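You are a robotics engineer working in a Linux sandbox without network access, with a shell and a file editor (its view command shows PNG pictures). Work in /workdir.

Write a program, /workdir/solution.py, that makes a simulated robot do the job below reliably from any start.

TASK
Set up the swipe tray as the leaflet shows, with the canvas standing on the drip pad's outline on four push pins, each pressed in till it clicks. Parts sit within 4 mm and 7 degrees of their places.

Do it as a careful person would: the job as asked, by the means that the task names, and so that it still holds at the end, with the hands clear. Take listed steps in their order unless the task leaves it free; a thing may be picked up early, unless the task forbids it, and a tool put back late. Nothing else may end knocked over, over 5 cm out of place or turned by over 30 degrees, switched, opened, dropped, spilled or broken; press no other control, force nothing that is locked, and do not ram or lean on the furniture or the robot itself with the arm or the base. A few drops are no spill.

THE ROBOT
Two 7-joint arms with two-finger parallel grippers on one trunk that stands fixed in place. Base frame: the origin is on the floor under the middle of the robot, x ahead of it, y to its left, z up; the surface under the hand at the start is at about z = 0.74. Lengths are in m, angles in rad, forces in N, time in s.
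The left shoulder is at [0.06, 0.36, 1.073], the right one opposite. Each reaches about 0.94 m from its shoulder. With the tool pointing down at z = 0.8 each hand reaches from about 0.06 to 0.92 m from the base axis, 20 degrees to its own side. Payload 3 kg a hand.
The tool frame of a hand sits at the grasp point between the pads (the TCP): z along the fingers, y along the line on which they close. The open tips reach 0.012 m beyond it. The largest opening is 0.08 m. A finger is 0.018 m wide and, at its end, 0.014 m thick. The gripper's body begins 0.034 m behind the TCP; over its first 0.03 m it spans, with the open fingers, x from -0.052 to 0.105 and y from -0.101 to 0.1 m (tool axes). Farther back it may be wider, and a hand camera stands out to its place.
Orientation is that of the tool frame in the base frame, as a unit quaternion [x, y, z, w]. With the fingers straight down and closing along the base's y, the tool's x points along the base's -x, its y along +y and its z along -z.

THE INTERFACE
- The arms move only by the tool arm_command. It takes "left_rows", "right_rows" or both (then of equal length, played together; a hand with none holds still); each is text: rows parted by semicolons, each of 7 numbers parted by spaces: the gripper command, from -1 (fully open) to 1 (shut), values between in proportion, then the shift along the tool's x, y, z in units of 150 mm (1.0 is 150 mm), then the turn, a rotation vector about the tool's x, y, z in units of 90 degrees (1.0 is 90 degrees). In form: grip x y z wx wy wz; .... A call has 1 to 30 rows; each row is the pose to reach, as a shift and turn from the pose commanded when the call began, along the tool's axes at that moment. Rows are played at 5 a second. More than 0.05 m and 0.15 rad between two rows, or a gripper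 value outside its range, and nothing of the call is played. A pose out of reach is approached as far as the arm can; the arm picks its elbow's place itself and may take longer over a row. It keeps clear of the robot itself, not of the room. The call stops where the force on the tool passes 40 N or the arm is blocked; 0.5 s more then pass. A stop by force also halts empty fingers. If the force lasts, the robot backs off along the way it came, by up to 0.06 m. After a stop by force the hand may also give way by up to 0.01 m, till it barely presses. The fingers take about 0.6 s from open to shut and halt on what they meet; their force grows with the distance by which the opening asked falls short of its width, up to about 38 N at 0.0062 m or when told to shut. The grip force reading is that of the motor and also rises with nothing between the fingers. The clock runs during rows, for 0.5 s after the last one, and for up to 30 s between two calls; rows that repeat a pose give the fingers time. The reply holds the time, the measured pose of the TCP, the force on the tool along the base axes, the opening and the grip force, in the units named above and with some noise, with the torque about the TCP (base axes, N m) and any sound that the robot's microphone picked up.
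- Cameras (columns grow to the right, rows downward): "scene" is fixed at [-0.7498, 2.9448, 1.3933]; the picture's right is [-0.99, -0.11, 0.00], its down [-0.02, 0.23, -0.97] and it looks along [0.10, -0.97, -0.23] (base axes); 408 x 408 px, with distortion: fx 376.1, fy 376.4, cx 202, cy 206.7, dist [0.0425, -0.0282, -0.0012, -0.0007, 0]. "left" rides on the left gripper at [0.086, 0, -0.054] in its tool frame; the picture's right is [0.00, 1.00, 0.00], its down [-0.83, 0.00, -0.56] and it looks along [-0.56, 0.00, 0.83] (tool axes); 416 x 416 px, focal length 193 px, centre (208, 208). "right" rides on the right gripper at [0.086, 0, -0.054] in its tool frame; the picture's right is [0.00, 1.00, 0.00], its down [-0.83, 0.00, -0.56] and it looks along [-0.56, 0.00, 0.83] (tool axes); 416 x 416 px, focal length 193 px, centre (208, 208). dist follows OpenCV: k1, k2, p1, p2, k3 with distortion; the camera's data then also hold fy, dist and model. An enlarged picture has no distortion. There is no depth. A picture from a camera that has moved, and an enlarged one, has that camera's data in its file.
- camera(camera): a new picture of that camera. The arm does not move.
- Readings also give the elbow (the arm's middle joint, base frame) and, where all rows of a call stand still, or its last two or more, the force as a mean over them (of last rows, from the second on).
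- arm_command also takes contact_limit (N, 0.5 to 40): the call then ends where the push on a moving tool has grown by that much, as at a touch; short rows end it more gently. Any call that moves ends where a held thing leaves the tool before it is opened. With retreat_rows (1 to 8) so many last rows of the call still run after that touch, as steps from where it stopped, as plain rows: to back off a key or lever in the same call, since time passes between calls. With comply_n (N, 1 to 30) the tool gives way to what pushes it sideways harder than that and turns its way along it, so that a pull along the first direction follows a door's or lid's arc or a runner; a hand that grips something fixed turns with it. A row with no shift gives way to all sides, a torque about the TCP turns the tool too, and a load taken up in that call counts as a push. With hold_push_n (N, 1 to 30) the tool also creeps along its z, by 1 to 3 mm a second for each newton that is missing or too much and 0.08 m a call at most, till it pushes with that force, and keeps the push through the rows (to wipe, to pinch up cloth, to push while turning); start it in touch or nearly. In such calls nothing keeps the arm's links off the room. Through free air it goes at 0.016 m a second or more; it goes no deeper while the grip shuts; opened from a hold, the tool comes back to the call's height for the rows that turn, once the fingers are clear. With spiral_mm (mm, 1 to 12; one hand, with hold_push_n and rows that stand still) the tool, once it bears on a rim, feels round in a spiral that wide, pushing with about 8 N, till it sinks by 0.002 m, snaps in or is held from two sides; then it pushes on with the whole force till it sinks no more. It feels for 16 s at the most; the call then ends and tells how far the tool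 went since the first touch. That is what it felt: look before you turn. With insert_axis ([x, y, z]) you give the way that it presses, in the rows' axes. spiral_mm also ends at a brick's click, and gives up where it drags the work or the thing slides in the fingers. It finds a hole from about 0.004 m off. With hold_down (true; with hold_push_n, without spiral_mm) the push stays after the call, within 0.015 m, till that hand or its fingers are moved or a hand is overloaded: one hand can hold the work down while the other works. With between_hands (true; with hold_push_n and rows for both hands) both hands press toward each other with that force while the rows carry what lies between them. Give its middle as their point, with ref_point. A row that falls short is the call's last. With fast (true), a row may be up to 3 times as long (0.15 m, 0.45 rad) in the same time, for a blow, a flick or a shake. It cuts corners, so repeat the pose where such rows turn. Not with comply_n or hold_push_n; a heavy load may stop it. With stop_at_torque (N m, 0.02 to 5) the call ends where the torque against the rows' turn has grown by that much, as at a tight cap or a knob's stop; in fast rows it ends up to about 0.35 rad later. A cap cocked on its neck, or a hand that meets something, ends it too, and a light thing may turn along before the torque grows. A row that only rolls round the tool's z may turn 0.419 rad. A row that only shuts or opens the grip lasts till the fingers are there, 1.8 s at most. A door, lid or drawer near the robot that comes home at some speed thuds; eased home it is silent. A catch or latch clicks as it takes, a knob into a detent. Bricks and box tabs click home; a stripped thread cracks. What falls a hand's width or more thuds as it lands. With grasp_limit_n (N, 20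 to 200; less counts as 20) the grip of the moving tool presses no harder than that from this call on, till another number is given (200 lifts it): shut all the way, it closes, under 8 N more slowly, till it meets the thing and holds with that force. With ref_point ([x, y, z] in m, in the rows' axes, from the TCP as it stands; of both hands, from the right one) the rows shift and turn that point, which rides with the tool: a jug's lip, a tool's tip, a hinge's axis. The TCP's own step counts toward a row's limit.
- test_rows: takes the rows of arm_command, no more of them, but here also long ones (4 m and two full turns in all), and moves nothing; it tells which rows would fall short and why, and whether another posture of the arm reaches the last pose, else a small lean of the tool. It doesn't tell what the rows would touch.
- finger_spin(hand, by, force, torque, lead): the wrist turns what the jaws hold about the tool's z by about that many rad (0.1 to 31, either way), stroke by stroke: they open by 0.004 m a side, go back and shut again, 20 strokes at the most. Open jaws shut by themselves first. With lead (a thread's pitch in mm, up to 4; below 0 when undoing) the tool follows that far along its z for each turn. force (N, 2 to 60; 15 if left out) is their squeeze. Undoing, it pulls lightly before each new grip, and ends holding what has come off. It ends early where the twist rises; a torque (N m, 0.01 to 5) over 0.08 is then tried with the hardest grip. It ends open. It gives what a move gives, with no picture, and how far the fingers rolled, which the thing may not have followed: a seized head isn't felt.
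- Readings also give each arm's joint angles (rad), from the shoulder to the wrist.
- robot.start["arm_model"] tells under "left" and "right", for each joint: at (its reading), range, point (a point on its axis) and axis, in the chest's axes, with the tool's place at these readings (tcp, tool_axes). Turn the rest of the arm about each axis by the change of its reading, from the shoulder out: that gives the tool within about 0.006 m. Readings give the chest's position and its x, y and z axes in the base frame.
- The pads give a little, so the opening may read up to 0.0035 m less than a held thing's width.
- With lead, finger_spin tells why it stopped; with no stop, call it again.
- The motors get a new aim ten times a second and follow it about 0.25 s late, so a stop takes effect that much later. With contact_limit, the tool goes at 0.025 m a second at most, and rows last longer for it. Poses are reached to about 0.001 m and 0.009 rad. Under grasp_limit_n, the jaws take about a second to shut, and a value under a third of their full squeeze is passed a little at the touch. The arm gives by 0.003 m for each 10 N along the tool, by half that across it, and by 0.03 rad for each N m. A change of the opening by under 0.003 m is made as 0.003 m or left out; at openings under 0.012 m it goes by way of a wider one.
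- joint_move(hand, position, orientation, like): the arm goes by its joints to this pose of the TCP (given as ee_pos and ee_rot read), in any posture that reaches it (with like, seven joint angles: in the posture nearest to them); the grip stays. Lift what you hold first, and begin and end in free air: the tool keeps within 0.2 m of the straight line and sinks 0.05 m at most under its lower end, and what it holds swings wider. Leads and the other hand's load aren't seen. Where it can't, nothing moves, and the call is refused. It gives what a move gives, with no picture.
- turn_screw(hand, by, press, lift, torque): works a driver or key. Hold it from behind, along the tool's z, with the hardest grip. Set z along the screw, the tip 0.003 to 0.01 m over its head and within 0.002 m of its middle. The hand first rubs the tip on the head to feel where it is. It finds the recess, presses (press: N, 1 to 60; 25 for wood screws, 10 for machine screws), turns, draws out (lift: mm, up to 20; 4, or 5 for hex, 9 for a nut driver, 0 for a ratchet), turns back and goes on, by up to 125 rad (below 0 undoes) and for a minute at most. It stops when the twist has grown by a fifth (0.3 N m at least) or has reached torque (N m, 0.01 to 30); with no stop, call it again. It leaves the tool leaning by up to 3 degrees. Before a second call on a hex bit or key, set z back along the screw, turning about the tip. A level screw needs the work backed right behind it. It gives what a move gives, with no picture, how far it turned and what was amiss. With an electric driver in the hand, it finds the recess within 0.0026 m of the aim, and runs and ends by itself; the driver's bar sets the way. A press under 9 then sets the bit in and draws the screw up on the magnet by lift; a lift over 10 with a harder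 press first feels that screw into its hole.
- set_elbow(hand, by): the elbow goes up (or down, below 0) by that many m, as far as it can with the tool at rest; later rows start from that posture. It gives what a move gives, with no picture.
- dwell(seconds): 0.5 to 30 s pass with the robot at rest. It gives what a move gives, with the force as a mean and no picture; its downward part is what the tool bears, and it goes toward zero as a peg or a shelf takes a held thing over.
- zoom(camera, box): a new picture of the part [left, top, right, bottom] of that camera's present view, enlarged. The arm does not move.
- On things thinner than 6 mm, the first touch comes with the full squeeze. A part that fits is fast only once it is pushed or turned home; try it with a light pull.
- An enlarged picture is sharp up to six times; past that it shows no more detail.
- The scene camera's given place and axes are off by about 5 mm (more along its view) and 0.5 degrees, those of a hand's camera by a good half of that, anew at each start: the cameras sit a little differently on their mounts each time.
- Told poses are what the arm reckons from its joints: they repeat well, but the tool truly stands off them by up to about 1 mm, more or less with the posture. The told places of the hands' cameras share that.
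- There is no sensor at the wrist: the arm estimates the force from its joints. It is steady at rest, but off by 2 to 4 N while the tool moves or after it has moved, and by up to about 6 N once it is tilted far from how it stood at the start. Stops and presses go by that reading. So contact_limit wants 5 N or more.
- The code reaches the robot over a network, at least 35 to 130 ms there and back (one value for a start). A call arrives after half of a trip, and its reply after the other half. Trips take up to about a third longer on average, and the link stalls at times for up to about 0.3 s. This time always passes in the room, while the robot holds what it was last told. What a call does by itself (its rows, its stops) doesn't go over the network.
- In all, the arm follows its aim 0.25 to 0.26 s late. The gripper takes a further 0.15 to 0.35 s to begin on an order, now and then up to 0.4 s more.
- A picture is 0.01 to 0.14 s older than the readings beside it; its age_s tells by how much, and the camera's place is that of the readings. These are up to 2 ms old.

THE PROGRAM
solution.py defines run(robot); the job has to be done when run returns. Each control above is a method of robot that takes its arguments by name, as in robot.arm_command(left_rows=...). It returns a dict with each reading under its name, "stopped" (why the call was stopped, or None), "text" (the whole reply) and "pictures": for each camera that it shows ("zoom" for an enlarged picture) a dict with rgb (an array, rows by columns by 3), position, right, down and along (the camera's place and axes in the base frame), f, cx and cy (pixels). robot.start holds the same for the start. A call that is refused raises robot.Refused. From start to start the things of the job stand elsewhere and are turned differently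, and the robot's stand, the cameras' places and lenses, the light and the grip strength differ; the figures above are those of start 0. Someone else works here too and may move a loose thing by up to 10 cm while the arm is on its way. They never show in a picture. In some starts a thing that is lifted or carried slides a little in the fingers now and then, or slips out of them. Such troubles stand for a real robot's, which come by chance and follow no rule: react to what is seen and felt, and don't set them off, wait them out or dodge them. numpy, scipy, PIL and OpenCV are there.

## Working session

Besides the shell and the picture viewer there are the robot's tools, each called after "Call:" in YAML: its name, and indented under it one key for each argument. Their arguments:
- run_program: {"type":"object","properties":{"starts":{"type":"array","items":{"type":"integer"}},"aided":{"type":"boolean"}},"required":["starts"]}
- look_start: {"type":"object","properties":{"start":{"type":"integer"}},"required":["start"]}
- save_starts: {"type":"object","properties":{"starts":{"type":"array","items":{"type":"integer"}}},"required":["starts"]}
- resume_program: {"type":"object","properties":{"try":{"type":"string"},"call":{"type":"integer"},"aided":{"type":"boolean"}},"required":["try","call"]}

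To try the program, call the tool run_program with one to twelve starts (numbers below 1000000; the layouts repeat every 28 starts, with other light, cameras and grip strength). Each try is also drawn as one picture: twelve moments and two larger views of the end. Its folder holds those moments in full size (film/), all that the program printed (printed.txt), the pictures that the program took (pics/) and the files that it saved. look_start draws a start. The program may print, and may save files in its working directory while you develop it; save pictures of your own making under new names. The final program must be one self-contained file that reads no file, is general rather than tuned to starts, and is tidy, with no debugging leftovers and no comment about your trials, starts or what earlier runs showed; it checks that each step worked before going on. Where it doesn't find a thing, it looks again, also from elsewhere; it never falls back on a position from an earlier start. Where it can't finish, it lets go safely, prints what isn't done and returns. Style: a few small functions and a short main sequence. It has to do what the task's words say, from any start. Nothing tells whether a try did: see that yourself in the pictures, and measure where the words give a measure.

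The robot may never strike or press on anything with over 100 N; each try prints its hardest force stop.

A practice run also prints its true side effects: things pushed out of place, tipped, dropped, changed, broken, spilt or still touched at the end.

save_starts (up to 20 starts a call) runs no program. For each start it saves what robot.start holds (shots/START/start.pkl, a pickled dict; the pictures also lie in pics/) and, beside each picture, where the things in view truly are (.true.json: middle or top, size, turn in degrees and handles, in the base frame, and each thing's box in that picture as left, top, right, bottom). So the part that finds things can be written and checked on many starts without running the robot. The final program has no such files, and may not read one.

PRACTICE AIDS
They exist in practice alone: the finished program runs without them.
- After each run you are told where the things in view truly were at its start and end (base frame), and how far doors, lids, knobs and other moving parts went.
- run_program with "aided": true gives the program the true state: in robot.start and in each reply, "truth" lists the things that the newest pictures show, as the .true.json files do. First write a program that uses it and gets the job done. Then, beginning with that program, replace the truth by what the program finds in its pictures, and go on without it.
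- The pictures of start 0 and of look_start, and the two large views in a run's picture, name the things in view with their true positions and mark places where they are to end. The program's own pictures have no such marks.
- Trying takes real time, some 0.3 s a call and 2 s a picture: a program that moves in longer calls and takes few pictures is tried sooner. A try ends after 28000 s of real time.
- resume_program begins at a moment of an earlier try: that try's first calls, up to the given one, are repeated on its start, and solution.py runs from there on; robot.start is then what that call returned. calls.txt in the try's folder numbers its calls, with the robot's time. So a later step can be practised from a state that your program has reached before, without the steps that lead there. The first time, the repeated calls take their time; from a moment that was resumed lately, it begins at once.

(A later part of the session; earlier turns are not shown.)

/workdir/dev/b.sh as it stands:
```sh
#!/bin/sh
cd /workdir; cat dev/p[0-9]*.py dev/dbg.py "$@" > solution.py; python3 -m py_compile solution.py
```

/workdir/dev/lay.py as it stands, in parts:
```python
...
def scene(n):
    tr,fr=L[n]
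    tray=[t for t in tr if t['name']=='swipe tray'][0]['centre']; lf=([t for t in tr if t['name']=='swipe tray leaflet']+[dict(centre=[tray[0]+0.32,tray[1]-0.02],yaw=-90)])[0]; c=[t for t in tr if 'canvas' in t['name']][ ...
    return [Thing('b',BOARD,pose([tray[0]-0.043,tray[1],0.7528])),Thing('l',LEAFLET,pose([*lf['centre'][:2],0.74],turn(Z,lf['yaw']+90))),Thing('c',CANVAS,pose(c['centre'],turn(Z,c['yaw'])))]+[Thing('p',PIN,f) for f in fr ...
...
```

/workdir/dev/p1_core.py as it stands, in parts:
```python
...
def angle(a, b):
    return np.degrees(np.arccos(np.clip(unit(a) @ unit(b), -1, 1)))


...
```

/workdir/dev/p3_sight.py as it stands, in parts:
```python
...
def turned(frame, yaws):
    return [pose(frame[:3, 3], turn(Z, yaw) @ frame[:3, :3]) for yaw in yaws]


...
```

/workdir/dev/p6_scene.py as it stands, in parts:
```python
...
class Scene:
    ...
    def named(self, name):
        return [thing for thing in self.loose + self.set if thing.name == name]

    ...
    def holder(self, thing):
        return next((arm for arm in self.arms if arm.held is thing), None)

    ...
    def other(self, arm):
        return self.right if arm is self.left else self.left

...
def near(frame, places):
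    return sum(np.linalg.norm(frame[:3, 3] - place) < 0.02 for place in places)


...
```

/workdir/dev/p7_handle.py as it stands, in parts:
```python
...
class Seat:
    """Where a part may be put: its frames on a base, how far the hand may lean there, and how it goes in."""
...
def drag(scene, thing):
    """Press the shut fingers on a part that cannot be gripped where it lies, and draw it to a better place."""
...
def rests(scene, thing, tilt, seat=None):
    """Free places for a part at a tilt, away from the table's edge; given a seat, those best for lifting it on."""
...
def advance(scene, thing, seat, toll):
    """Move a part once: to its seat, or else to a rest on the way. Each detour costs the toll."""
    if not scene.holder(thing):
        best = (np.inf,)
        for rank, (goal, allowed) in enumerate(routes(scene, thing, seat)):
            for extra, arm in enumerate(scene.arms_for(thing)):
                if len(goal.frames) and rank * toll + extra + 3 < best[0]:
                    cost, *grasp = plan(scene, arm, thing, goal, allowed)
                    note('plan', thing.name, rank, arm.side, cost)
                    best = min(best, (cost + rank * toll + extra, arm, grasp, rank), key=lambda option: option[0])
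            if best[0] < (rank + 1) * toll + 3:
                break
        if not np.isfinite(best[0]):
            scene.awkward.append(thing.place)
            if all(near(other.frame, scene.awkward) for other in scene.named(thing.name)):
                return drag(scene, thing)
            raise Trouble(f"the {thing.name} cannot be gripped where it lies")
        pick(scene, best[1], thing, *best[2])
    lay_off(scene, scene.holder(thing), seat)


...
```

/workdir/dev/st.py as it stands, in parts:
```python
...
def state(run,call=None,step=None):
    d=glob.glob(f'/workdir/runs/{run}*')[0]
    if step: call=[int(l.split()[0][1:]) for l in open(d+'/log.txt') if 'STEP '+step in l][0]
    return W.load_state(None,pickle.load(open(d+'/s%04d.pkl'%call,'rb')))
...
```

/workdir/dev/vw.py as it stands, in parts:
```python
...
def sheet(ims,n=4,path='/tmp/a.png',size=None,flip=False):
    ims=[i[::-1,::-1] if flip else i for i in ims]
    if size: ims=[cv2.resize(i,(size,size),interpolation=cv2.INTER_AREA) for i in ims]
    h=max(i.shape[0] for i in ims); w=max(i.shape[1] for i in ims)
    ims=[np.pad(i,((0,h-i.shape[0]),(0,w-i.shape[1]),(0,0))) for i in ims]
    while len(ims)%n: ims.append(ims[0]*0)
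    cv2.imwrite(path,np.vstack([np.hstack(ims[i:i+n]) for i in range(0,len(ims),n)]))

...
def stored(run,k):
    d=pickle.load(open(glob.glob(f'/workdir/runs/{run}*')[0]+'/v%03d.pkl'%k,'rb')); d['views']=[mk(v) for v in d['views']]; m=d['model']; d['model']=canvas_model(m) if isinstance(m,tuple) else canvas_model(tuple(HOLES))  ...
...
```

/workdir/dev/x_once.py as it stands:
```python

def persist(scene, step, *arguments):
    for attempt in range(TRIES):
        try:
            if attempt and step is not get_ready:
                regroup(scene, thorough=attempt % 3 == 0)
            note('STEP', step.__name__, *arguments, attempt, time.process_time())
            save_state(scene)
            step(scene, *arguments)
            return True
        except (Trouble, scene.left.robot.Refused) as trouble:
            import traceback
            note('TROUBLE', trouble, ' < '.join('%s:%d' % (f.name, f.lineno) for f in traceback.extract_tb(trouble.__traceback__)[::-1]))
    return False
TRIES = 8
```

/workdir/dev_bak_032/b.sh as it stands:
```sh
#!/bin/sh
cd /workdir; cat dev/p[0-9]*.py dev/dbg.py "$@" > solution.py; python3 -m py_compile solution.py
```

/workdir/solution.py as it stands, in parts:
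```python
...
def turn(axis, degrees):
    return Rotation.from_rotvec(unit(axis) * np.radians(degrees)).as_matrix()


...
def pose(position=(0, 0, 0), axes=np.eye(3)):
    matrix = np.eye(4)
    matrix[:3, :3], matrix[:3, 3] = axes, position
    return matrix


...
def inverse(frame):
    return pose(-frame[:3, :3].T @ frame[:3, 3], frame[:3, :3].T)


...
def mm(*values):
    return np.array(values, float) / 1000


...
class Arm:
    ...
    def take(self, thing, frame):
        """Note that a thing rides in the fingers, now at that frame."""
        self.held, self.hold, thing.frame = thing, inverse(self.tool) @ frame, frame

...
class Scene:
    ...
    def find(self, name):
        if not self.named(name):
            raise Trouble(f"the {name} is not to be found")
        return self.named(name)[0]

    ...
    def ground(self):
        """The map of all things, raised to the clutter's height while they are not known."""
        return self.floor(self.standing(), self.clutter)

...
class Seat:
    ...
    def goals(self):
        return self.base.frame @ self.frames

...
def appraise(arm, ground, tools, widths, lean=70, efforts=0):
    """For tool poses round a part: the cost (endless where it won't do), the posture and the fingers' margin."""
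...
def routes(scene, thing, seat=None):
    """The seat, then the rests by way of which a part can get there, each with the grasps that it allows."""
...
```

```bash
cd /workdir && python3 - <<'E'
from dev.st import *
sc=state('032_start78',call=872)
card=sc.find('card'); a=sc.left
card.frame=pose(mm(578.9,222.5,850),turn(X,0.6)@turn(Z,-90))
a.tool=pose(mm(559.8,223.5,879),turn(Z,180)@turn(X,180))
a.take(card,card.frame); a.width=0.0082
g=sc.ground()
for goal,_ in routes(sc,card,None):
    T=goal.goals@inverse(a.hold)
    c=appraise(a,g,T,a.width+0.002,goal.lean)[0]
    print(len(T),np.isfinite(c).sum(), why(g,T,np.full(len(T),0.01)) if len(T) else '')
print(np.unique(np.round(goal.frames[:,:3,3]*1000),axis=0))
E
sed -n '/^def regroup/,/^def withdraw/p' solution.py; sed -n '/^def routes/,/^def advance/p' solution.py; sed -n 543,560p runs/032_start78/log.txt | cut -c1-200
```

```text
1 0 (1, 1, 0, 0)
60 0 (0, 0, 0, 0)
60 0 (0, 0, 0, 0)
60 0 (0, 0, 0, 0)
60 0 (0, 0, 0, 0)
60 60 (60, 60, 60, 60)
[[-55. 300.  34.]
 [  0. 300.  34.]
 [  0. 355.  34.]
 [ 55. 300.  34.]
 [ 55. 355.  34.]]
def regroup(scene, thorough):
    """After a mishap: lift the hands, look anew for the parts in question or else for all, and free the hands."""
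    for arm in scene.arms:
        with contextlib.suppress(Trouble):
            arm.read(arm.robot.dwell(seconds=0.5))
        if not arm.held and arm.opening < 0.002:
            arm.grip(min(arm.width + 0.012, 0.08))
        if arm.tool[2, 3] < scene.at(0, 0, 130)[2]:
            arm.move(shifted(arm.tool, HOVER))
    scene.clutter = 0.13
    follow_board(scene)
    for thing in [scene.focus, scene.left.dropped, scene.right.dropped, *scene.loose * thorough]:
        scene.lose(thing)
    survey(scene)
    for arm in scene.arms:
        if arm.held and arm.held.name != "canvas":
            lay_off(scene, arm)


def withdraw(scene):
def routes(scene, thing, seat=None):
    """The seat, then the rests by way of which a part can get there, each with the grasps that it allows."""
    model = thing.model
    if seat:
        yield seat, model.firm
    if thing.name != "canvas":
        if len(model.tilts) > 1:
            yield rests(scene, thing, model.tilts[0], seat), model.firm
        else:
            yield Seat(scene.board, model, model.perches[0]), model.firm
        lying = min(model.tilts, key=lambda tilt: abs(tilt - 90))
        for tilt, onward in ((lying, seat), (lying, None), (lying + 20, None), (lying - 20, None)):
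            yield rests(scene, thing, tilt, onward), np.full(len(model.firm), True)
        if scene.holder(thing):
            yield rests(scene, thing, thing.tilt), None


def lay_off(scene, arm, seat=None):
    """Put the held part on the seat, or else on the best rest that its hold allows."""
    ground = scene.ground()
    for goal, _ in routes(scene, arm.held, seat):
        if np.isfinite(appraise(arm, ground, goal.goals @ inverse(arm.hold), arm.width + 0.002, goal.lean)[0]).any():
            return deliver(scene, arm, goal)
    raise Trouble(f"the {arm.held.name} cannot be put down as it is held")


def advance(scene, thing, seat, toll):
c981 board [578.1 66.1 749.2 | tilt 0.0 dir 77.8 yaw 0.0] 0.914 0.914 [-0.5, 0.8, 0.0] #191
c986 board anew [579.7 65.3 748.2 | tilt 0.0 dir 70.9 yaw 0.0] 0.7744 [1.5, -0.9, -1.1] #192
c986 TROUBLE the card cannot be put down as it is held lay_off:1712 < regroup:1984 < persist:2110 
c991 board [576.4 65.5 748.2 | tilt 0.0 dir 72.5 yaw -0.6] 0.919 0.8617 [-3.2, 0.2, 0.0] #193
c996 board anew [578.7 65.5 749.1 | tilt 0.0 dir 72.9 yaw 0.0] 0.7785 [2.3, 0.0, 0.9] #194
c1002 survey (75, -300) [578.7 65.5 749.1 | tilt 0.0 dir 72.9 yaw 0.0] #195
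c1002 found stylus 0 [767.0 -295.4 810.3 | tilt 0.0 dir 72.9 yaw 0.0] 0.6319 
c1002 TROUBLE the card cannot be put down as it is held lay_off:1712 < regroup:1984 < persist:2110 
c1007 board [576.5 65.9 749.1 | tilt 0.0 dir 73.8 yaw -0.5] 0.9072 0.8774 [-2.3, 0.4, 0.0] #196
c1012 board anew [578.8 65.4 749.1 | tilt 0.0 dir 73.1 yaw 0.0] 0.7784 [2.4, -0.4, -0.0] #197
c1012 TROUBLE the card cannot be put down as it is held lay_off:1712 < regroup:1984 < persist:2110 
c1013     arm_command ['stopped in row 11 (left hand): the force on the tool changed by as muc'] 
c1014     arm_command ['stopped in row 1 (left hand): the force on the tool passed its limit a'] 
```

```bash
cd /workdir && python3 - <<'E'
from dev.ed import *
rep('p7_handle.py','''            yield Seat(scene.board, model, model.perches[0]), model.firm''','''            yield Seat(scene.board, model, turned(model.perches[0], (0, 180))), model.firm''')
rep('p7_handle.py','''        if scene.holder(thing):
            yield rests(scene, thing, thing.tilt), None
''','''        for tilt in (angle(scene.holder(thing).hold[:3, 2], -Z), 0) if scene.holder(thing) else ():
            yield rests(scene, thing, tilt), None
''')
rep('p7_handle.py','''            if all(near(other.frame, scene.awkward) for other in scene.named(thing.name)):
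                return drag(scene, thing)''','''            if len(scene.awkward) < 16 and all(near(other.frame, scene.awkward) for other in scene.named(thing.name)):
                return drag(scene, thing)''')
E
dev/b.sh dev/x_once.py; cat /tmp/mall.py | head -30; timeout 560 python3 /tmp/mall.py 0 1 | grep -v '^\[' | tail
```

```text
import sys; sys.path.insert(0,'/workdir')
from dev.mock import *
import multiprocessing as mp
def f(n): dry(n)
if __name__=='__main__': mp.Pool(2,maxtasksperchild=1).map(f,[int(a) for a in sys.argv[1:]],1)
0 ok 320 113s canl8 pinl4 pinl2 pinl4 pinl2 pinl2 pinl2 pinl2 pinl4 pinl2 pinl2 canl8 whir4 copr2 copr2 tear4 navr4 umbr4 carr4 styr2
1 ok 308 114s canl8 pinl4 pinl4 pinl4 pinl4 pinl4 pinl2 pinl4 pinl2 pinl2 canl8 whir4 copr4 tear4 umbr4 yelr2 yelr8 carr8 styr2
```

```bash
cd /workdir && cat dev/mock.py | head -80; cat dev/b.sh dev/x_once.py | head -20
```

```text
"""Kinematic stand-in for the robot: tests planning only."""
from dev.vw import *
import dev.vw as W
L=pickle.load(open('dev/layouts.pkl','rb'))
LOG=[]
def note(*a,**k): LOG.append(a)
W.note=note
class Rb:
    class Refused(Exception): pass
def setp(arm,q):
    arm.posture=q; arm.tool=arm.chain.forward(q[None])[0][0]
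    if arm.held: arm.held.frame=arm.tool@arm.hold
def play(self,poses,openings=None,**o):
    for p in poses:
        q,ok=self.chain.solve(p[None],[self.posture],steps=12); setp(self,q[0])
    if openings is not None: self.opening=self.width=openings[-1]
    STAT['calls']+=1
Arm.play=play
def swing(self,goal,posture): setp(self,posture); STAT['calls']+=1
Arm.swing=swing
class V:
    colours=lambda s,p:np.full((1,3),np.nan)
    def hide(self,*a): pass
    hide_hand=hide
Arm.zoom=lambda *a:V()
STAT={'calls':0}
def make(n,seed=0):
    rng=np.random.default_rng(seed*100+n)
    r=Rb(); r.start=pickle.load(open(f'shots/{n}/start.pkl','rb')); S=Scene(r)
    tr,fr=L[n]; T={}
    for t in tr: T[t['name']]=t
    tray=T['swipe tray']['centre']; S.board.frame=pose([tray[0]-0.043,tray[1],0.7528])
    lf=T.get('swipe tray leaflet',dict(centre=[tray[0]+0.34,tray[1]-0.02],yaw=-90))
    S.leaflets=[Thing('l',LEAFLET,pose([*lf['centre'][:2],0.74],turn(Z,lf['yaw']+90))@pose(mm(55,0,0))),Thing('m',LEAFLET,pose(S.at(599,522,TABLE)))]
    c=T['small blank canvas']
    things=[Thing('canvas',canvas_model(()),pose(c['centre'],turn(Z,c['yaw'])))]+[Thing('pin',PIN,f) for f in fr]
    for name,m in POTS.items():
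        t=T.get(name.replace(' ',' paint '))
        if t: things.append(Thing(name,m,pose(t['centre'],turn(Z,rng.uniform(0,360))@turn(Y,80 if t['tilt']>45 else 0))))
    things+=[Thing('card',CARD,S.board.frame@CARD.perches[0]),Thing('stylus',STYLUS,S.board.frame@STYLUS.perches[0])]
    return S,things

# ---- perception stubs and a whole dry run
def dry(n,verbose=False):
    S,things=make(n); truth={id(t):t.frame.copy() for t in things}
    W.spot_board=lambda scene:(W.glance(scene,scene.left,scene.at(50,0),0.35,0.5,(0,5)),scene.board.frame)[1]
    def leaf(scene): W.glance(scene,scene.left,scene.at(380,200,80),1,0.56,(0,35)); scene.clutter=0.13
    W.find_leaflets=leaf
    def cal(scene,arm):
        for d,by,lean in ((0.36,0,0),(0.3,-70,38),(0.3,50,33)): W.glance(scene,arm,scene.board.place,0.15,d,(by,lean))
        arm.go([pose(scene.at(0,0,160),turn(Y,40)@DOWN)],scene.floor()); return scene.board.frame
    W.calibrate=cal
    def sv(scene):
        for z in (300,-300,0):
            for sp in W.STANDPOINTS: W.glance(scene,scene.right if z<0 else scene.left,scene.at(75,z),0.3,0.46,sp)
        [W.glance(scene, arm, scene.at(50, 0), 0.2, 0.36, (-45, 25)) for arm in scene.arms]
        scene.loose+=things; scene.clutter=0
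    W.survey=sv
    W.measure=lambda *a:True; W.either_side=lambda t,v:[t.frame]; W.confirm=lambda *a:np.zeros(3); W.oversee=lambda *a:[1]; W.Scene.mask=lambda s,v,*a:v; W.weigh_up=lambda *a:False
    W.fit=lambda m,f,*a:(f,1)
    def ptc(arm,b): arm.move(b); arm.clicked=True; return True
    W.push_till_click=ptc
    if not hasattr(W,'_pick'): W._pick=W.pick
    def pk(scene,arm,thing,tool,posture,width,room):
        arm.want=width-0.001; STAT['picks'].append(thing.name[:3]+arm.side[0]+str(room)); W._pick(scene,arm,thing,tool,posture,width,room); arm.want=0.016
    W.pick=pk
    def grip(self,opening,**o): self.opening=opening; self.width=opening or getattr(self,'want',0.016); return self.width
    Arm.grip=grip
    STAT.update(calls=0,picks=[]); t0=time.process_time(); out='ok'
    import traceback
    try:
        W.get_ready(S); [W.pin_canvas(S,k) for k in (1,2,3,4)]; W.stand_canvas(S)
        c=S.find('canvas'); f=c.frame
        for k,(dx,dy) in enumerate(((5,0),(-5,0),(0,5),(0,-5))):
            c.frame=shifted(f,mm(dx,dy,0)); W.nudge(S,c,f)
        c.frame=f
        for name in TRAY_PARTS:
            if S.named(name): W.put_in(S,name)
        for a in S.arms: S.park(a)
    except Trouble as e:
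#!/bin/sh
cd /workdir; cat dev/p[0-9]*.py dev/dbg.py "$@" > solution.py; python3 -m py_compile solution.py

def persist(scene, step, *arguments):
    for attempt in range(TRIES):
        try:
            if attempt and step is not get_ready:
                regroup(scene, thorough=attempt % 3 == 0)
            note('STEP', step.__name__, *arguments, attempt, time.process_time())
            save_state(scene)
            step(scene, *arguments)
            return True
        except (Trouble, scene.left.robot.Refused) as trouble:
            import traceback
            note('TROUBLE', trouble, ' < '.join('%s:%d' % (f.name, f.lineno) for f in traceback.extract_tb(trouble.__traceback__)[::-1]))
    return False
TRIES = 8
```

Call:
run_program:
  starts: [100,101,102,103,104,105,106,107]
  aided: true

```text
start 100: the program ran to its end; ended at 1215 s after 651 calls; force stops 0; side effects: none; picture: runs/033_start100/film.png
truly, at the start (base frame, m): small blank canvas middle [0.481, 0.367, 0.757], turned -161.0 degrees; white paint pot middle [0.59, -0.295, 0.771], turned -90.0 degrees; copper paint pot middle [0.505, -0.295, 0.771], turned -90.0 degrees; teal paint pot middle [0.612, -0.43, 0.771], turned -150.0 degrees; umber paint pot middle [0.495, -0.382, 0.771], turned 54.0 degrees; swipe card middle [0.667, -0.3, 0.787], turned 0.0 degrees; dotting stylus middle [0.664, -0.396, 0.814], turned -90.0 degrees; giant push pin middle [0.745, 0.3, 0.756], turned -34.0 degrees; giant push pin middle [0.475, 0.207, 0.761], turned 52.0 degrees; giant push pin middle [0.404, 0.213, 0.761], turned -177.0 degrees; giant push pin middle [0.605, 0.229, 0.761], turned 104.0 degrees; swipe tray middle [0.52, -0.035, 0.773], turned -90.0 degrees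; swipe board middle [0.535, -0.035, 0.767], turned -90.0 degrees; swipe tray leaflet middle [0.855, -0.087, 0.873], turned -85.0 degrees
truly, at the end (base frame, m): small blank canvas middle [0.478, -0.035, 0.785], turned 90.0 degrees; white paint pot middle [0.621, 0.114, 0.775], turned -120.0 degrees; copper paint pot middle [0.622, 0.055, 0.775], turned -104.0 degrees; teal paint pot middle [0.621, -0.006, 0.775], turned -149.0 degrees; navy paint pot middle [0.621, -0.066, 0.775], turned -54.0 degrees; umber paint pot middle [0.622, -0.125, 0.775], turned 54.0 degrees; yellow paint pot middle [0.621, -0.186, 0.775], turned 160.0 degrees; swipe card middle [0.478, 0.122, 0.791], turned 90.0 degrees; dotting stylus middle [0.478, -0.191, 0.818], turned -58.0 degrees; giant push pin middle [0.539, 0.052, 0.77], turned -136.0 degrees; giant push pin middle [0.54, -0.121, 0.769], turned -164.0 degrees; giant push pin middle [0.417, 0.052, 0.769], turned 43.0 degrees; giant push pin middle [0.418, -0.121, 0.77], turned 59.0 degrees
The swipe tray is set up.

start 101: the program ran to its end; ended at 1318 s after 728 calls; force stops 0; side effects: none; picture: runs/033_start101/film.png
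truly, at the start (base frame, m): small blank canvas middle [0.54, 0.22, 0.757], turned 0.0 degrees; white paint pot middle [0.799, -0.359, 0.762], turned 73.0 degrees; copper paint pot middle [0.563, -0.353, 0.771], turned -19.0 degrees; teal paint pot middle [0.612, -0.431, 0.771], turned -84.0 degrees; navy paint pot middle [0.426, -0.344, 0.771], turned 21.0 degrees; umber paint pot middle [0.536, -0.544, 0.762], turned -178.0 degrees; yellow paint pot middle [0.441, -0.433, 0.771], turned -104.0 degrees; swipe card middle [0.717, -0.35, 0.787], turned 0.0 degrees; dotting stylus middle [0.715, -0.446, 0.814], turned -90.0 degrees; giant push pin middle [0.739, 0.007, 0.761], turned -33.0 degrees; giant push pin middle [0.72, 0.24, 0.761], turned 170.0 degrees; giant push pin middle [0.777, 0.181, 0.756], turned 17.0 degrees; giant push pin middle [0.555, 0.368, 0.756], turned 111.0 degrees; swipe tray middle [0.57, -0.085, 0.773], turned -90.0 degrees; swipe board middle [0.585, -0.085, 0.767], turned -90.0 degrees
truly, at the end (base frame, m): small blank canvas middle [0.528, -0.085, 0.785], turned -90.0 degrees; white paint pot middle [0.672, 0.065, 0.775], turned -28.0 degrees; copper paint pot middle [0.672, 0.004, 0.775], turned 12.0 degrees; teal paint pot middle [0.671, -0.055, 0.775], turned -39.0 degrees; navy paint pot middle [0.671, -0.114, 0.775], turned 21.0 degrees; umber paint pot middle [0.671, -0.176, 0.775], turned 64.0 degrees; yellow paint pot middle [0.672, -0.236, 0.775], turned -104.0 degrees; swipe card middle [0.529, 0.075, 0.791], turned 90.0 degrees; dotting stylus middle [0.53, -0.244, 0.818], turned -74.0 degrees; giant push pin middle [0.467, 0.002, 0.769], turned -75.0 degrees; giant push pin middle [0.589, 0.001, 0.77], turned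 -134.0 degrees; giant push pin middle [0.589, -0.172, 0.769], turned 73.0 degrees; giant push pin middle [0.467, -0.171, 0.77], turned -75.0 degrees
The swipe tray is set up.

start 102: the program ran to its end; ended at 1204 s after 691 calls; force stops 0; side effects: none; picture: runs/033_start102/film.png
truly, at the start (base frame, m): small blank canvas middle [0.44, 0.37, 0.757], turned 0.0 degrees; white paint pot middle [0.535, -0.176, 0.771], turned 92.0 degrees; copper paint pot middle [0.455, -0.195, 0.771], turned -90.0 degrees; teal paint pot middle [0.634, -0.393, 0.761], turned -4.0 degrees; navy paint pot middle [0.47, -0.274, 0.771], turned -80.0 degrees; swipe card middle [0.617, -0.2, 0.787], turned 0.0 degrees; dotting stylus middle [0.615, -0.296, 0.814], turned -90.0 degrees; giant push pin middle [0.514, 0.487, 0.754], turned 129.0 degrees; giant push pin middle [0.646, 0.191, 0.761], turned -168.0 degrees; giant push pin middle [0.638, 0.396, 0.761], turned 8.0 degrees; giant push pin middle [0.665, 0.318, 0.756], turned 11.0 degrees; swipe tray leaflet middle [0.811, 0.092, 0.873], turned -91.0 degrees; swipe tray middle [0.47, 0.065, 0.773], turned -90.0 degrees; swipe board middle [0.485, 0.065, 0.767], turned -90.0 degrees
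truly, at the end (base frame, m): small blank canvas middle [0.428, 0.065, 0.785], turned -90.0 degrees; white paint pot middle [0.57, 0.214, 0.775], turned 77.0 degrees; copper paint pot middle [0.57, 0.156, 0.775], turned -116.0 degrees; teal paint pot middle [0.57, 0.093, 0.775], turned 132.0 degrees; navy paint pot middle [0.571, 0.035, 0.775], turned -94.0 degrees; umber paint pot middle [0.571, -0.026, 0.775], turned -86.0 degrees; yellow paint pot middle [0.57, -0.085, 0.775], turned 178.0 degrees; swipe card middle [0.428, 0.224, 0.791], turned 90.0 degrees; dotting stylus middle [0.428, -0.092, 0.818], turned -59.0 degrees; giant push pin middle [0.368, -0.022, 0.769], turned 30.0 degrees; giant push pin middle [0.366, 0.151, 0.769], turned 16.0 degrees; giant push pin middle [0.49, -0.021, 0.77], turned 90.0 degrees; giant push pin middle [0.488, 0.152, 0.769], turned 89.0 degrees
The swipe tray is set up.

start 103: the program ran to its end; ended at 1094 s after 621 calls; force stops 0; side effects: none; picture: runs/033_start103/film.png
truly, at the start (base frame, m): small blank canvas middle [0.471, 0.288, 0.757], turned 82.0 degrees; white paint pot middle [0.589, -0.373, 0.771], turned -14.0 degrees; copper paint pot middle [0.505, -0.295, 0.771], turned -90.0 degrees; teal paint pot middle [0.649, -0.493, 0.761], turned 18.0 degrees; navy paint pot middle [0.434, -0.325, 0.771], turned -153.0 degrees; umber paint pot middle [0.505, -0.39, 0.771], turned -90.0 degrees; yellow paint pot middle [0.42, -0.43, 0.771], turned 138.0 degrees; swipe card middle [0.667, -0.3, 0.787], turned 0.0 degrees; dotting stylus middle [0.664, -0.396, 0.814], turned -90.0 degrees; giant push pin middle [0.69, 0.169, 0.761], turned 15.0 degrees; giant push pin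 middle [0.659, 0.354, 0.762], turned 18.0 degrees; giant push pin middle [0.61, 0.356, 0.761], turned 88.0 degrees; giant push pin middle [0.716, 0.291, 0.752], turned -173.0 degrees; swipe tray middle [0.52, -0.035, 0.773], turned -90.0 degrees; swipe board middle [0.535, -0.035, 0.767], turned -90.0 degrees; swipe tray leaflet middle [0.847, -0.08, 0.873], turned -86.0 degrees
truly, at the end (base frame, m): small blank canvas middle [0.476, -0.036, 0.785], turned 90.0 degrees; white paint pot middle [0.621, 0.114, 0.775], turned -29.0 degrees; copper paint pot middle [0.621, 0.054, 0.775], turned -169.0 degrees; teal paint pot middle [0.621, -0.005, 0.775], turned -93.0 degrees; navy paint pot middle [0.62, -0.065, 0.775], turned -168.0 degrees; umber paint pot middle [0.62, -0.126, 0.775], turned -105.0 degrees; yellow paint pot middle [0.621, -0.185, 0.775], turned 123.0 degrees; swipe card middle [0.477, 0.123, 0.791], turned 90.0 degrees; dotting stylus middle [0.478, -0.195, 0.818], turned -59.0 degrees; giant push pin middle [0.537, 0.051, 0.769], turned -164.0 degrees; giant push pin middle [0.416, -0.122, 0.769], turned -120.0 degrees; giant push pin middle [0.538, -0.122, 0.769], turned -150.0 degrees; giant push pin middle [0.415, 0.051, 0.769], turned 149.0 degrees
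The swipe tray is set up.

start 104: the program ran to its end; ended at 1386 s after 784 calls; force stops 0; side effects: none; picture: runs/033_start104/film.png
truly, at the start (base frame, m): small blank canvas middle [0.447, 0.372, 0.757], turned -117.0 degrees; white paint pot middle [0.59, -0.245, 0.771], turned -90.0 degrees; copper paint pot middle [0.49, -0.233, 0.771], turned 59.0 degrees; teal paint pot middle [0.575, -0.375, 0.771], turned 174.0 degrees; navy paint pot middle [0.378, -0.237, 0.771], turned -79.0 degrees; umber paint pot middle [0.499, -0.351, 0.771], turned 97.0 degrees; yellow paint pot middle [0.396, -0.437, 0.762], turned -8.0 degrees; swipe card middle [0.667, -0.25, 0.787], turned 0.0 degrees; dotting stylus middle [0.664, -0.346, 0.814], turned -90.0 degrees; giant push pin middle [0.675, 0.243, 0.761], turned -2.0 degrees; giant push pin middle [0.617, 0.374, 0.761], turned -167.0 degrees; giant push pin middle [0.745, 0.306, 0.752], turned -169.0 degrees; giant push pin middle [0.62, 0.229, 0.761], turned -168.0 degrees; swipe tray leaflet middle [0.829, 0.013, 0.873], turned -92.0 degrees; swipe tray middle [0.52, 0.015, 0.773], turned -90.0 degrees; swipe board middle [0.535, 0.015, 0.767], turned -90.0 degrees
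truly, at the end (base frame, m): small blank canvas middle [0.477, 0.015, 0.785], turned -90.0 degrees; white paint pot middle [0.62, 0.165, 0.775], turned -135.0 degrees; copper paint pot middle [0.621, 0.105, 0.775], turned 19.0 degrees; teal paint pot middle [0.621, 0.046, 0.775], turned -172.0 degrees; navy paint pot middle [0.621, -0.014, 0.775], turned -139.0 degrees; umber paint pot middle [0.622, -0.074, 0.775], turned 83.0 degrees; yellow paint pot middle [0.621, -0.136, 0.775], turned 151.0 degrees; swipe card middle [0.477, 0.172, 0.791], turned 91.0 degrees; dotting stylus middle [0.479, -0.143, 0.818], turned -88.0 degrees; giant push pin middle [0.415, 0.101, 0.77], turned 106.0 degrees; giant push pin middle [0.537, 0.102, 0.769], turned -75.0 degrees; giant push pin middle [0.538, -0.071, 0.769], turned -151.0 degrees; giant push pin middle [0.416, -0.072, 0.769], turned 61.0 degrees
The swipe tray is set up.

start 105: the program ran to its end; ended at 1444 s after 791 calls; force stops 0; side effects: none; picture: runs/033_start105/film.png
truly, at the start (base frame, m): small blank canvas middle [0.45, 0.418, 0.757], turned 56.0 degrees; white paint pot middle [0.593, -0.395, 0.762], turned 174.0 degrees; copper paint pot middle [0.486, -0.177, 0.771], turned -167.0 degrees; teal paint pot middle [0.695, -0.391, 0.762], turned -8.0 degrees; navy paint pot middle [0.39, -0.169, 0.771], turned 103.0 degrees; umber paint pot middle [0.505, -0.29, 0.771], turned -90.0 degrees; yellow paint pot middle [0.375, -0.259, 0.771], turned 54.0 degrees; swipe card middle [0.667, -0.2, 0.787], turned 0.0 degrees; dotting stylus middle [0.664, -0.296, 0.814], turned -90.0 degrees; giant push pin middle [0.713, 0.224, 0.752], turned 1.0 degrees; giant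 push pin middle [0.676, 0.497, 0.752], turned -170.0 degrees; giant push pin middle [0.635, 0.274, 0.761], turned -89.0 degrees; giant push pin middle [0.736, 0.342, 0.752], turned -37.0 degrees; swipe tray leaflet middle [0.831, 0.038, 0.873], turned -91.0 degrees; swipe tray middle [0.52, 0.065, 0.773], turned -90.0 degrees; swipe board middle [0.535, 0.065, 0.767], turned -90.0 degrees
truly, at the end (base frame, m): small blank canvas middle [0.477, 0.065, 0.785], turned 90.0 degrees; white paint pot middle [0.621, 0.214, 0.775], turned -81.0 degrees; copper paint pot middle [0.62, 0.155, 0.775], turned 163.0 degrees; teal paint pot middle [0.62, 0.094, 0.775], turned 110.0 degrees; navy paint pot middle [0.621, 0.035, 0.775], turned 118.0 degrees; umber paint pot middle [0.621, -0.025, 0.775], turned -135.0 degrees; yellow paint pot middle [0.622, -0.085, 0.775], turned -36.0 degrees; swipe card middle [0.478, 0.225, 0.791], turned 90.0 degrees; dotting stylus middle [0.48, -0.093, 0.818], turned -88.0 degrees; giant push pin middle [0.416, -0.022, 0.769], turned 59.0 degrees; giant push pin middle [0.537, 0.152, 0.769], turned 150.0 degrees; giant push pin middle [0.538, -0.021, 0.77], turned 46.0 degrees; giant push pin middle [0.415, 0.151, 0.77], turned -32.0 degrees
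Not done: the last check.

start 106: the program ran to its end; ended at 1250 s after 704 calls; force stops 0; side effects: none; picture: runs/033_start106/film.png
truly, at the start (base frame, m): small blank canvas middle [0.546, 0.367, 0.757], turned 12.0 degrees; white paint pot middle [0.71, -0.184, 0.771], turned 144.0 degrees; copper paint pot middle [0.589, -0.186, 0.771], turned 0.0 degrees; teal paint pot middle [0.795, -0.392, 0.761], turned 178.0 degrees; navy paint pot middle [0.708, -0.319, 0.771], turned 64.0 degrees; umber paint pot middle [0.622, -0.274, 0.771], turned 12.0 degrees; swipe card middle [0.767, -0.2, 0.787], turned 0.0 degrees; dotting stylus middle [0.764, -0.296, 0.814], turned -90.0 degrees; giant push pin middle [0.723, 0.335, 0.761], turned 73.0 degrees; giant push pin middle [0.723, 0.403, 0.761], turned -19.0 degrees; giant push pin middle [0.863, 0.272, 0.752], turned -164.0 degrees; giant push pin middle [0.816, 0.324, 0.756], turned -162.0 degrees; swipe tray middle [0.62, 0.065, 0.773], turned -90.0 degrees; swipe board middle [0.635, 0.065, 0.767], turned -90.0 degrees; swipe tray leaflet middle [0.94, -0.005, 0.873], turned -91.0 degrees
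truly, at the end (base frame, m): small blank canvas middle [0.577, 0.065, 0.785], turned -90.0 degrees; white paint pot middle [0.72, 0.214, 0.775], turned 174.0 degrees; copper paint pot middle [0.721, 0.154, 0.775], turned -120.0 degrees; teal paint pot middle [0.72, 0.093, 0.775], turned -4.0 degrees; navy paint pot middle [0.721, 0.034, 0.775], turned 48.0 degrees; umber paint pot middle [0.72, -0.026, 0.775], turned 71.0 degrees; yellow paint pot middle [0.721, -0.086, 0.775], turned 122.0 degrees; swipe card middle [0.577, 0.223, 0.791], turned 90.0 degrees; dotting stylus middle [0.579, -0.093, 0.818], turned -104.0 degrees; giant push pin middle [0.639, 0.151, 0.769], turned 30.0 degrees; giant push pin middle [0.516, -0.022, 0.77], turned 120.0 degrees; giant push pin middle [0.517, 0.151, 0.769], turned 165.0 degrees; giant push pin middle [0.638, -0.022, 0.769], turned 59.0 degrees
The swipe tray is set up.

start 107: the program ran to its end; ended at 1294 s after 698 calls; force stops 1, the hardest at 40 N; side effects: none; picture: runs/033_start107/film.png
truly, at the start (base frame, m): small blank canvas middle [0.39, 0.37, 0.757], turned 0.0 degrees; white paint pot middle [0.49, -0.195, 0.771], turned -90.0 degrees; copper paint pot middle [0.376, -0.206, 0.771], turned 160.0 degrees; teal paint pot middle [0.49, -0.29, 0.771], turned -90.0 degrees; umber paint pot middle [0.572, -0.393, 0.761], turned 166.0 degrees; swipe card middle [0.567, -0.2, 0.787], turned 0.0 degrees; dotting stylus middle [0.564, -0.296, 0.814], turned -90.0 degrees; giant push pin middle [0.632, 0.244, 0.753], turned 78.0 degrees; giant push pin middle [0.422, 0.49, 0.754], turned 123.0 degrees; giant push pin middle [0.516, 0.424, 0.761], turned 180.0 degrees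; giant push pin middle [0.576, 0.333, 0.761], turned -58.0 degrees; swipe tray middle [0.42, 0.065, 0.773], turned -90.0 degrees; swipe board middle [0.435, 0.065, 0.767], turned -90.0 degrees; swipe tray leaflet middle [0.766, 0.065, 0.873], turned -99.0 degrees
truly, at the end (base frame, m): small blank canvas middle [0.377, 0.065, 0.786], turned -90.0 degrees; white paint pot middle [0.52, 0.215, 0.775], turned -120.0 degrees; copper paint pot middle [0.52, 0.154, 0.775], turned 100.0 degrees; teal paint pot middle [0.521, 0.095, 0.775], turned -75.0 degrees; navy paint pot middle [0.521, 0.036, 0.775], turned 84.0 degrees; umber paint pot middle [0.52, -0.026, 0.775], turned -26.0 degrees; yellow paint pot middle [0.519, -0.084, 0.775], turned -60.0 degrees; swipe card middle [0.377, 0.223, 0.791], turned 91.0 degrees; dotting stylus middle [0.379, -0.092, 0.818], turned -61.0 degrees; giant push pin middle [0.438, -0.021, 0.77], turned 163.0 degrees; giant push pin middle [0.316, 0.152, 0.771], turned 16.0 degrees; giant push pin middle [0.438, 0.152, 0.769], turned -74.0 degrees; giant push pin middle [0.316, -0.021, 0.769], turned 75.0 degrees
The swipe tray is set up.
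```

```bash
cd /workdir; for r in runs/033*; do echo $r; grep -h "TROUBLE\|SLIP\|REFUSED\|drag\|passed its\|thud" $r/log.txt | cut -c1-170; done; grep "STEP" runs/033_start105/log.txt | tail -45 | cut -c1-60 | tr '\n' ';'
```

```text
runs/033_start100
c281 TROUBLE the pin cannot be put down as it is held deliver:1658 < lay_off:1719 < advance:1741 < install:1751 < pin_canvas:1827 < persist:2121 
runs/033_start101
c438 SLIP white pot [793.6 -348.2 795.2 | tilt 79.1 dir -7.0 yaw -8.0] [776.3 -346.3 807.9 | tilt 169.0 dir -9.1 yaw 172.7] 
c438 TROUBLE the white pot has slipped out read:602 < play:619 < carry:762 < deliver:1659 < lay_off:1719 < advance:1741 < install:1751 < put_in:1964 < persist:2121 
runs/033_start102
c464 TROUBLE the right hand was held up reach:775 < travel:723 < pick:1579 < advance:1740 < install:1751 < put_in:1964 < persist:2121 
c537 TROUBLE the yellow pot has met something on its way down set_down:1499 < deliver:1668 < lay_off:1719 < advance:1741 < install:1751 < put_in:1964 < persist:2121 
runs/033_start103
runs/033_start104
c185 TROUBLE the pin does not come to sit install:1754 < pin_canvas:1827 < persist:2121 
runs/033_start105
c635 drag card [461.7 214.3 786.5 | tilt 24.4 dir 41.1 yaw 90.4] [466.7 219.4 835.6 | tilt 180.0 dir 0.0 yaw 150.0] [13.9, 5.7, 0.0] [466.7 219.3 841.3 | tilt 179.8 dir 2
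c636 dragged [480.5 225.3 841.2 | tilt 179.8 dir 165.2 yaw 150.3] [-0.4, 0.3, 0.9] 
c694 drag card [461.7 215.0 786.8 | tilt 24.4 dir 41.4 yaw 90.3] [461.7 220.0 837.0 | tilt 180.0 dir 0.0 yaw 120.0] [15.0, 0.0, 0.0] [462.1 219.5 841.2 | tilt 179.9 dir -
c695 dragged [476.6 220.0 842.5 | tilt 179.9 dir -29.9 yaw 120.2] [-0.7, 0.2, 0.4] 
c753 drag card [461.5 216.3 786.8 | tilt 24.3 dir 39.1 yaw 90.2] [461.5 221.4 837.9 | tilt 180.0 dir 0.0 yaw 120.0] [15.0, 0.0, 0.0] [461.5 220.9 841.2 | tilt 179.6 dir -
c754 dragged [476.7 221.2 841.8 | tilt 179.6 dir -48.4 yaw 120.0] [-3.2, -2.1, 1.6] 
c764 TROUBLE something has been moved confirm:1458 < pick:1581 < advance:1740 < install:1751 < put_in:1964 < persist:2121 
runs/033_start106
c221 TROUBLE the pin is not where it was inspect:1445 < install:1748 < pin_canvas:1827 < persist:2121 
c538 TROUBLE something has been moved confirm:1458 < pick:1581 < advance:1740 < install:1751 < put_in:1964 < persist:2121 
runs/033_start107
c20    REFUSED joint_move it found no way there; nothing moved 
c22    REFUSED joint_move it found no way there; nothing moved 
c24    REFUSED joint_move it found no way there; nothing moved 
c64     arm_command ['stopped in row 4 (left hand): the force on the tool passed its limit a'] 
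c539 STEP put_in card 0 169 ;c563 STEP put_in stylus 0 173.4 ;c589 STEP pin_canvas 1 0 176.3 ;c589 STEP pin_canvas 2 0 176.3 ;c589 STEP pin_canvas 3 0 176.3 ;c589 STEP pin_canvas 4 0 176.3 ;c589 STEP stand_canvas 0 176.3 ;c594 STEP follow_board 0 182.4 ;c601 STEP put_in white pot 0 183.5 ;c606 STEP put_in copper pot 0 184 ;c610 STEP put_in teal pot 0 184.5 ;c614 STEP put_in navy pot 0 184.9 ;c618 STEP put_in umber pot 0 185.4 ;c622 STEP put_in yellow pot 0 185.8 ;c627 STEP put_in card 0 186.4 ;c642 STEP put_in stylus 0 195.5 ;c647 STEP pin_canvas 1 0 196.1 ;c647 STEP pin_canvas 2 0 196.1 ;c647 STEP pin_canvas 3 0 196.1 ;c647 STEP pin_canvas 4 0 196.1 ;c647 STEP stand_canvas 0 196.1 ;c652 STEP follow_board 0 200 ;c659 STEP put_in white pot 0 200.9 ;c664 STEP put_in copper pot 0 201.5 ;c668 STEP put_in teal pot 0 202 ;c672 STEP put_in navy pot 0 202.5 ;c676 STEP put_in umber pot 0 203 ;c680 STEP put_in yellow pot 0 203.5 ;c685 STEP put_in card 0 204.1 ;c701 STEP put_in stylus 0 213.6 ;c706 STEP pin_canvas 1 0 214.2 ;c706 STEP pin_canvas 2 0 214.2 ;c706 STEP pin_canvas 3 0 214.2 ;c706 STEP pin_canvas 4 0 214.2 ;c706 STEP stand_canvas 0 214.2 ;c711 STEP follow_board 0 218.9 ;c718 STEP put_in white pot 0 220 ;c723 STEP put_in copper pot 0 220.5 ;c727 STEP put_in teal pot 0 220.9 ;c731 STEP put_in navy pot 0 221.3 ;c735 STEP put_in umber pot 0 221.7 ;c739 STEP put_in yellow pot 0 222.1 ;c744 STEP put_in card 0 222.6 ;c781 STEP put_in card 1 231.9 ;c785 STEP put_in stylus 0 235.2 ;
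```

```bash
cd /workdir && grep "card" runs/033_start105/log.txt | grep -v "STEP\|plan" | cut -c1-250; echo; awk '/^c5[0-9] |^c6[0-9] |^c7[0-9] /' runs/033_start107/log.txt | cut -c1-230
```

```text
c40 found card 0 [667.2 -198.8 787.6 | tilt 0.0 dir -70.3 yaw 0.1] 0.9802 
c543 inspect card [667.8 -198.8 787.8 | tilt 1.0 dir -11.2 yaw 0.3] 0.6004 [-0.1, 0.3, 0.3] [0.6, 0.4, 0.41, 0.31, 0.39, 0.3, 0.37] ERR [0.8, 1.2, 0.8] [0.9, 0.8, 0.6] tilt 3/1.0/0.0 #115
c549 gripped right card [667.9 -218.7 816.9 | tilt 165.5 dir -93.7 yaw -89.5] [-26.5 -0.5 23.2 | tilt 165.3 dir 0.2 yaw -90.0] 0.008 0.0081 4 
c554 in hand card [-26.8 0.1 23.1 | tilt 166.3 dir -2.5 yaw -89.7] 0.5655 0.5655 [-0.3, 0.6, -0.1] 1.139 0.0081 ERR [-1.6, 1.3, 0.5] [-1.2, 1.9, 0.6] tilt 0/1.1/0.3 #118
c563 inspect card [476.9 224.6 791.1 | tilt 2.6 dir 92.5 yaw 90.3] 0.5727 [-0.1, 1.3, -0.9] [0.23, 0.31, 0.34, 0.31, 0.35, 0.24, 0.25, 0.23, 0.23] ERR [-1.1, 0.6, 0.1] [-1.0, -0.8, 1.0] tilt 3/2.6/0.1 #119
c632 inspect card [461.7 214.3 786.5 | tilt 24.4 dir 41.1 yaw 90.4] 0.6222 [-15.3, -10.2, -4.6] [0.24, 0.19, 0.23, 0.28, 0.21, 0.22, 0.21, 0.23, 0.24] ERR [-16.3, -9.7, -4.5] [-1.1, 0.5, 0.1] tilt 3/24.4/2.6 #135
c635 drag card [461.7 214.3 786.5 | tilt 24.4 dir 41.1 yaw 90.4] [466.7 219.4 835.6 | tilt 180.0 dir 0.0 yaw 150.0] [13.9, 5.7, 0.0] [466.7 219.3 841.3 | tilt 179.8 dir 29.9 yaw 149.8] [-1.3, -0.3, 0.6] 
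c642 inspect card [476.9 224.8 791.0 | tilt 3.1 dir 82.0 yaw 90.3] 0.5355 [1.5, 4.5, -1.1] [0.36, 0.29, 0.27, 0.27, 0.27, 0.21, 0.28, 0.36, 0.36] ERR [-1.1, -0.2, -0.0] [-2.5, -4.7, 1.1] tilt 3/3.1/24.4 #136
c690 inspect card [461.7 215.0 786.8 | tilt 24.4 dir 41.4 yaw 90.3] 0.6298 [-15.1, -10.0, -4.2] [0.24, 0.31, 0.32, 0.29, 0.33, 0.27, 0.24, 0.24, 0.24] ERR [-16.3, -10.0, -4.2] [-1.2, -0.0, -0.0] tilt 3/24.4/3.1 #148
c694 drag card [461.7 215.0 786.8 | tilt 24.4 dir 41.4 yaw 90.3] [461.7 220.0 837.0 | tilt 180.0 dir 0.0 yaw 120.0] [15.0, 0.0, 0.0] [462.1 219.5 841.2 | tilt 179.9 dir -120.0 yaw 120.1] [-0.8, -0.3, -0.5] 
c701 inspect card [477.8 225.1 791.9 | tilt 4.5 dir 92.1 yaw 90.2] 0.5518 [1.2, 10.1, -0.4] [0.28, 0.28, 0.33, 0.24, 0.17, 0.24, 0.28, 0.28] ERR [-0.2, 0.1, 0.9] [-1.4, -10.0, 1.2] tilt 4/4.5/24.4 #149
c749 inspect card [461.5 216.3 786.8 | tilt 24.3 dir 39.1 yaw 90.2] 0.621 [-16.5, -8.6, -5.0] [0.44, 0.36, 0.36, 0.35, 0.42, 0.33, 0.32, 0.44, 0.44] ERR [-16.5, -8.7, -4.2] [0.0, -0.1, 0.9] tilt 4/24.3/4.5 #161
c753 drag card [461.5 216.3 786.8 | tilt 24.3 dir 39.1 yaw 90.2] [461.5 221.4 837.9 | tilt 180.0 dir 0.0 yaw 120.0] [15.0, 0.0, 0.0] [461.5 220.9 841.2 | tilt 179.6 dir -48.4 yaw 120.0] [-0.1, 0.3, 3.8] 
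c760 inspect card [470.9 222.7 791.5 | tilt 1.6 dir -91.0 yaw 90.2] 0.4779 [-5.8, 6.6, 0.7] [0.22, 0.2, 0.48, 0.4, 0.36, 0.18, 0.3, 0.22, 0.22] ERR [-7.1, -2.3, 0.5] [-1.3, -8.8, -0.2] tilt 4/1.6/24.3 #162
c781 found card 0 [476.9 223.3 791.4 | tilt 0.0 dir -59.7 yaw -89.9] 0.6245 
c785 inspect card [477.4 225.2 791.8 | tilt 4.2 dir 87.0 yaw 90.1] 0.6507 [0.5, 1.9, 0.4] [0.3, 0.23, 0.23, 0.2, 0.27, 0.22, 0.22, 0.31, 0.3] ERR [-0.6, 0.2, 0.8] [-1.1, -1.7, 0.4] tilt 4/4.2/0.0 #167

c50 survey (75, -300) [376.3 64.8 752.8 | tilt 0.0 dir -141.9 yaw -0.1] #9
c50 found pin 2 [513.0 425.9 760.8 | tilt 94.0 dir -80.0 yaw 100.0] 0.5262 
c55 inspect pin [515.0 427.8 760.5 | tilt 95.2 dir 92.9 yaw -78.9] 0.6356 [2.0, 1.8, -0.2] [] ERR [-0.8, -1.2, -0.0] [-3.9, 6.8, 0.1] tilt 94/95.2/94.0 #10
c55 found white pot 0 [490.5 -195.7 771.5 | tilt 0.0 dir 0.0 yaw 0.0] 0.9618 
c55 found copper pot 0 [378.9 -206.5 771.5 | tilt 0.0 dir 0.0 yaw 0.0] 0.902 
c55 found teal pot 0 [490.5 -292.9 771.5 | tilt 0.0 dir 0.0 yaw 0.0] 0.929 
c55 found navy pot 0 [281.7 -195.7 771.5 | tilt 0.0 dir 0.0 yaw 0.0] 0.784 
c55 found umber pot 0 [558.9 -390.1 762.5 | tilt 0.0 dir 0.0 yaw 0.0] 0.7894 
c55 found yellow pot 0 [285.3 -296.5 771.5 | tilt 0.0 dir 0.0 yaw 0.0] 0.9327 
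c55 found card 0 [565.9 -200.5 787.0 | tilt 0.0 dir -141.9 yaw -0.1] 0.947 
c55 found stylus 0 [563.8 -296.5 814.0 | tilt 0.0 dir -141.9 yaw -0.1] 0.626 
c55 STEP pin_canvas 1 0 24.85 
c59 inspect canvas [389.2 369.5 757.0 | tilt 0.2 dir -1.1 yaw -0.2] 0.6991 [2.8, 4.8, -0.5] [] ERR [-0.8, -0.5, 0.0] [-3.6, -5.3, 0.5] tilt 0/0.2/0.0 #11
c59 inspect pin [423.4 484.9 755.5 | tilt 68.4 dir -68.8 yaw -75.8] 0.7434 [0.4, -2.2, -1.3] [] ERR [-0.3, -0.8, -0.3] [0.4, 0.4, -0.9] tilt 66/68.4/41.0 #12
c59 plan canvas 0 left 2.067 
c63 confirm [389.2 369.7 757.0 | tilt 0.2 dir -1.1 yaw -0.3] 0.7399 [-0.0, 0.2, -0.0] #13
c64     arm_command ['stopped in row 4 (left hand): the force on the tool passed its limit a'] 
c65 gripped left canvas [389.3 432.6 765.2 | tilt 179.7 dir -153.6 yaw 179.7] [-0.4 -63.1 8.3 | tilt 179.9 dir -60.0 yaw 179.9] 0.03 0.025 8 
c66 carry 39 [790.3, 812.7, 769.5, 790.2] 
c68 board [376.1 65.7 752.8 | tilt 0.0 dir 122.9 yaw 0.1] 0.6053 0.6053 [-0.2, 0.9, -0.0] #14
c70 in hand canvas [-0.3 -62.7 8.6 | tilt 179.6 dir -150.8 yaw 179.9] 0.7138 0.7138 [0.1, 0.4, 0.3] 0.4203 0.025 ERR [-0.5, 0.2, 0.4] [-0.9, 0.1, 0.7] tilt 0/0.1/0.4 #15
c71 over [376.3 64.8 761.3 | tilt 0.0 dir -141.9 yaw -90.1] [438.5 65.2 790.2 | tilt 179.7 dir 135.0 yaw 90.0] 8 
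c73 down [0.0, 0.0, 0.0] [-0.4, -0.2, 0.2] [1.4, -0.1, 1.0] 
c79 inspect canvas [376.4 65.6 760.6 | tilt 0.2 dir -97.4 yaw 89.6] 0.6795 [0.5, 0.6, -0.8] [] ERR [-0.6, -0.4, -0.4] [-1.1, -1.0, 0.4] tilt 0/0.2/0.2 #16
```

```bash
cd /workdir && python3 - <<'E'
from dev.st import *
ims=[]
for k in (119,135,161):
    d=stored('033_start105',k)
    for v in d['views']:
        ims.append(big(v,d['model'],d['frame'],2)[::-1,::-1].copy())
for k in (11,13):
    d=stored('033_start107',k)
    for v in d['views'][:1]:
        ims.append(big(v,d['model'],d['frame'],2)[::-1,::-1].copy())
sheet(ims,4,size=480)
E
grep -n -A12 "^64\b\|^ *64[ :]" runs/033_start107/calls.txt | cut -c1-400 | head -8; ls runs/033_start107 | head -20
```

```text
64:64 149.3 s arm_command
65-65 149.4 s zoom
66-66 150.3 s zoom
67-67 150.5 s zoom
68-68 151.3 s arm_command
69-69 152.1 s arm_command
70-70 153.6 s arm_command
71-71 154.8 s arm_command
calls.txt
film
film.png
log.txt
pics
printed.txt
s0000.pkl
s0055.pkl
s0142.pkl
s0190.pkl
s0256.pkl
s0323.pkl
s0374.pkl
s0381.pkl
s0405.pkl
s0430.pkl
s0455.pkl
s0482.pkl
s0506.pkl
s0530.pkl
```

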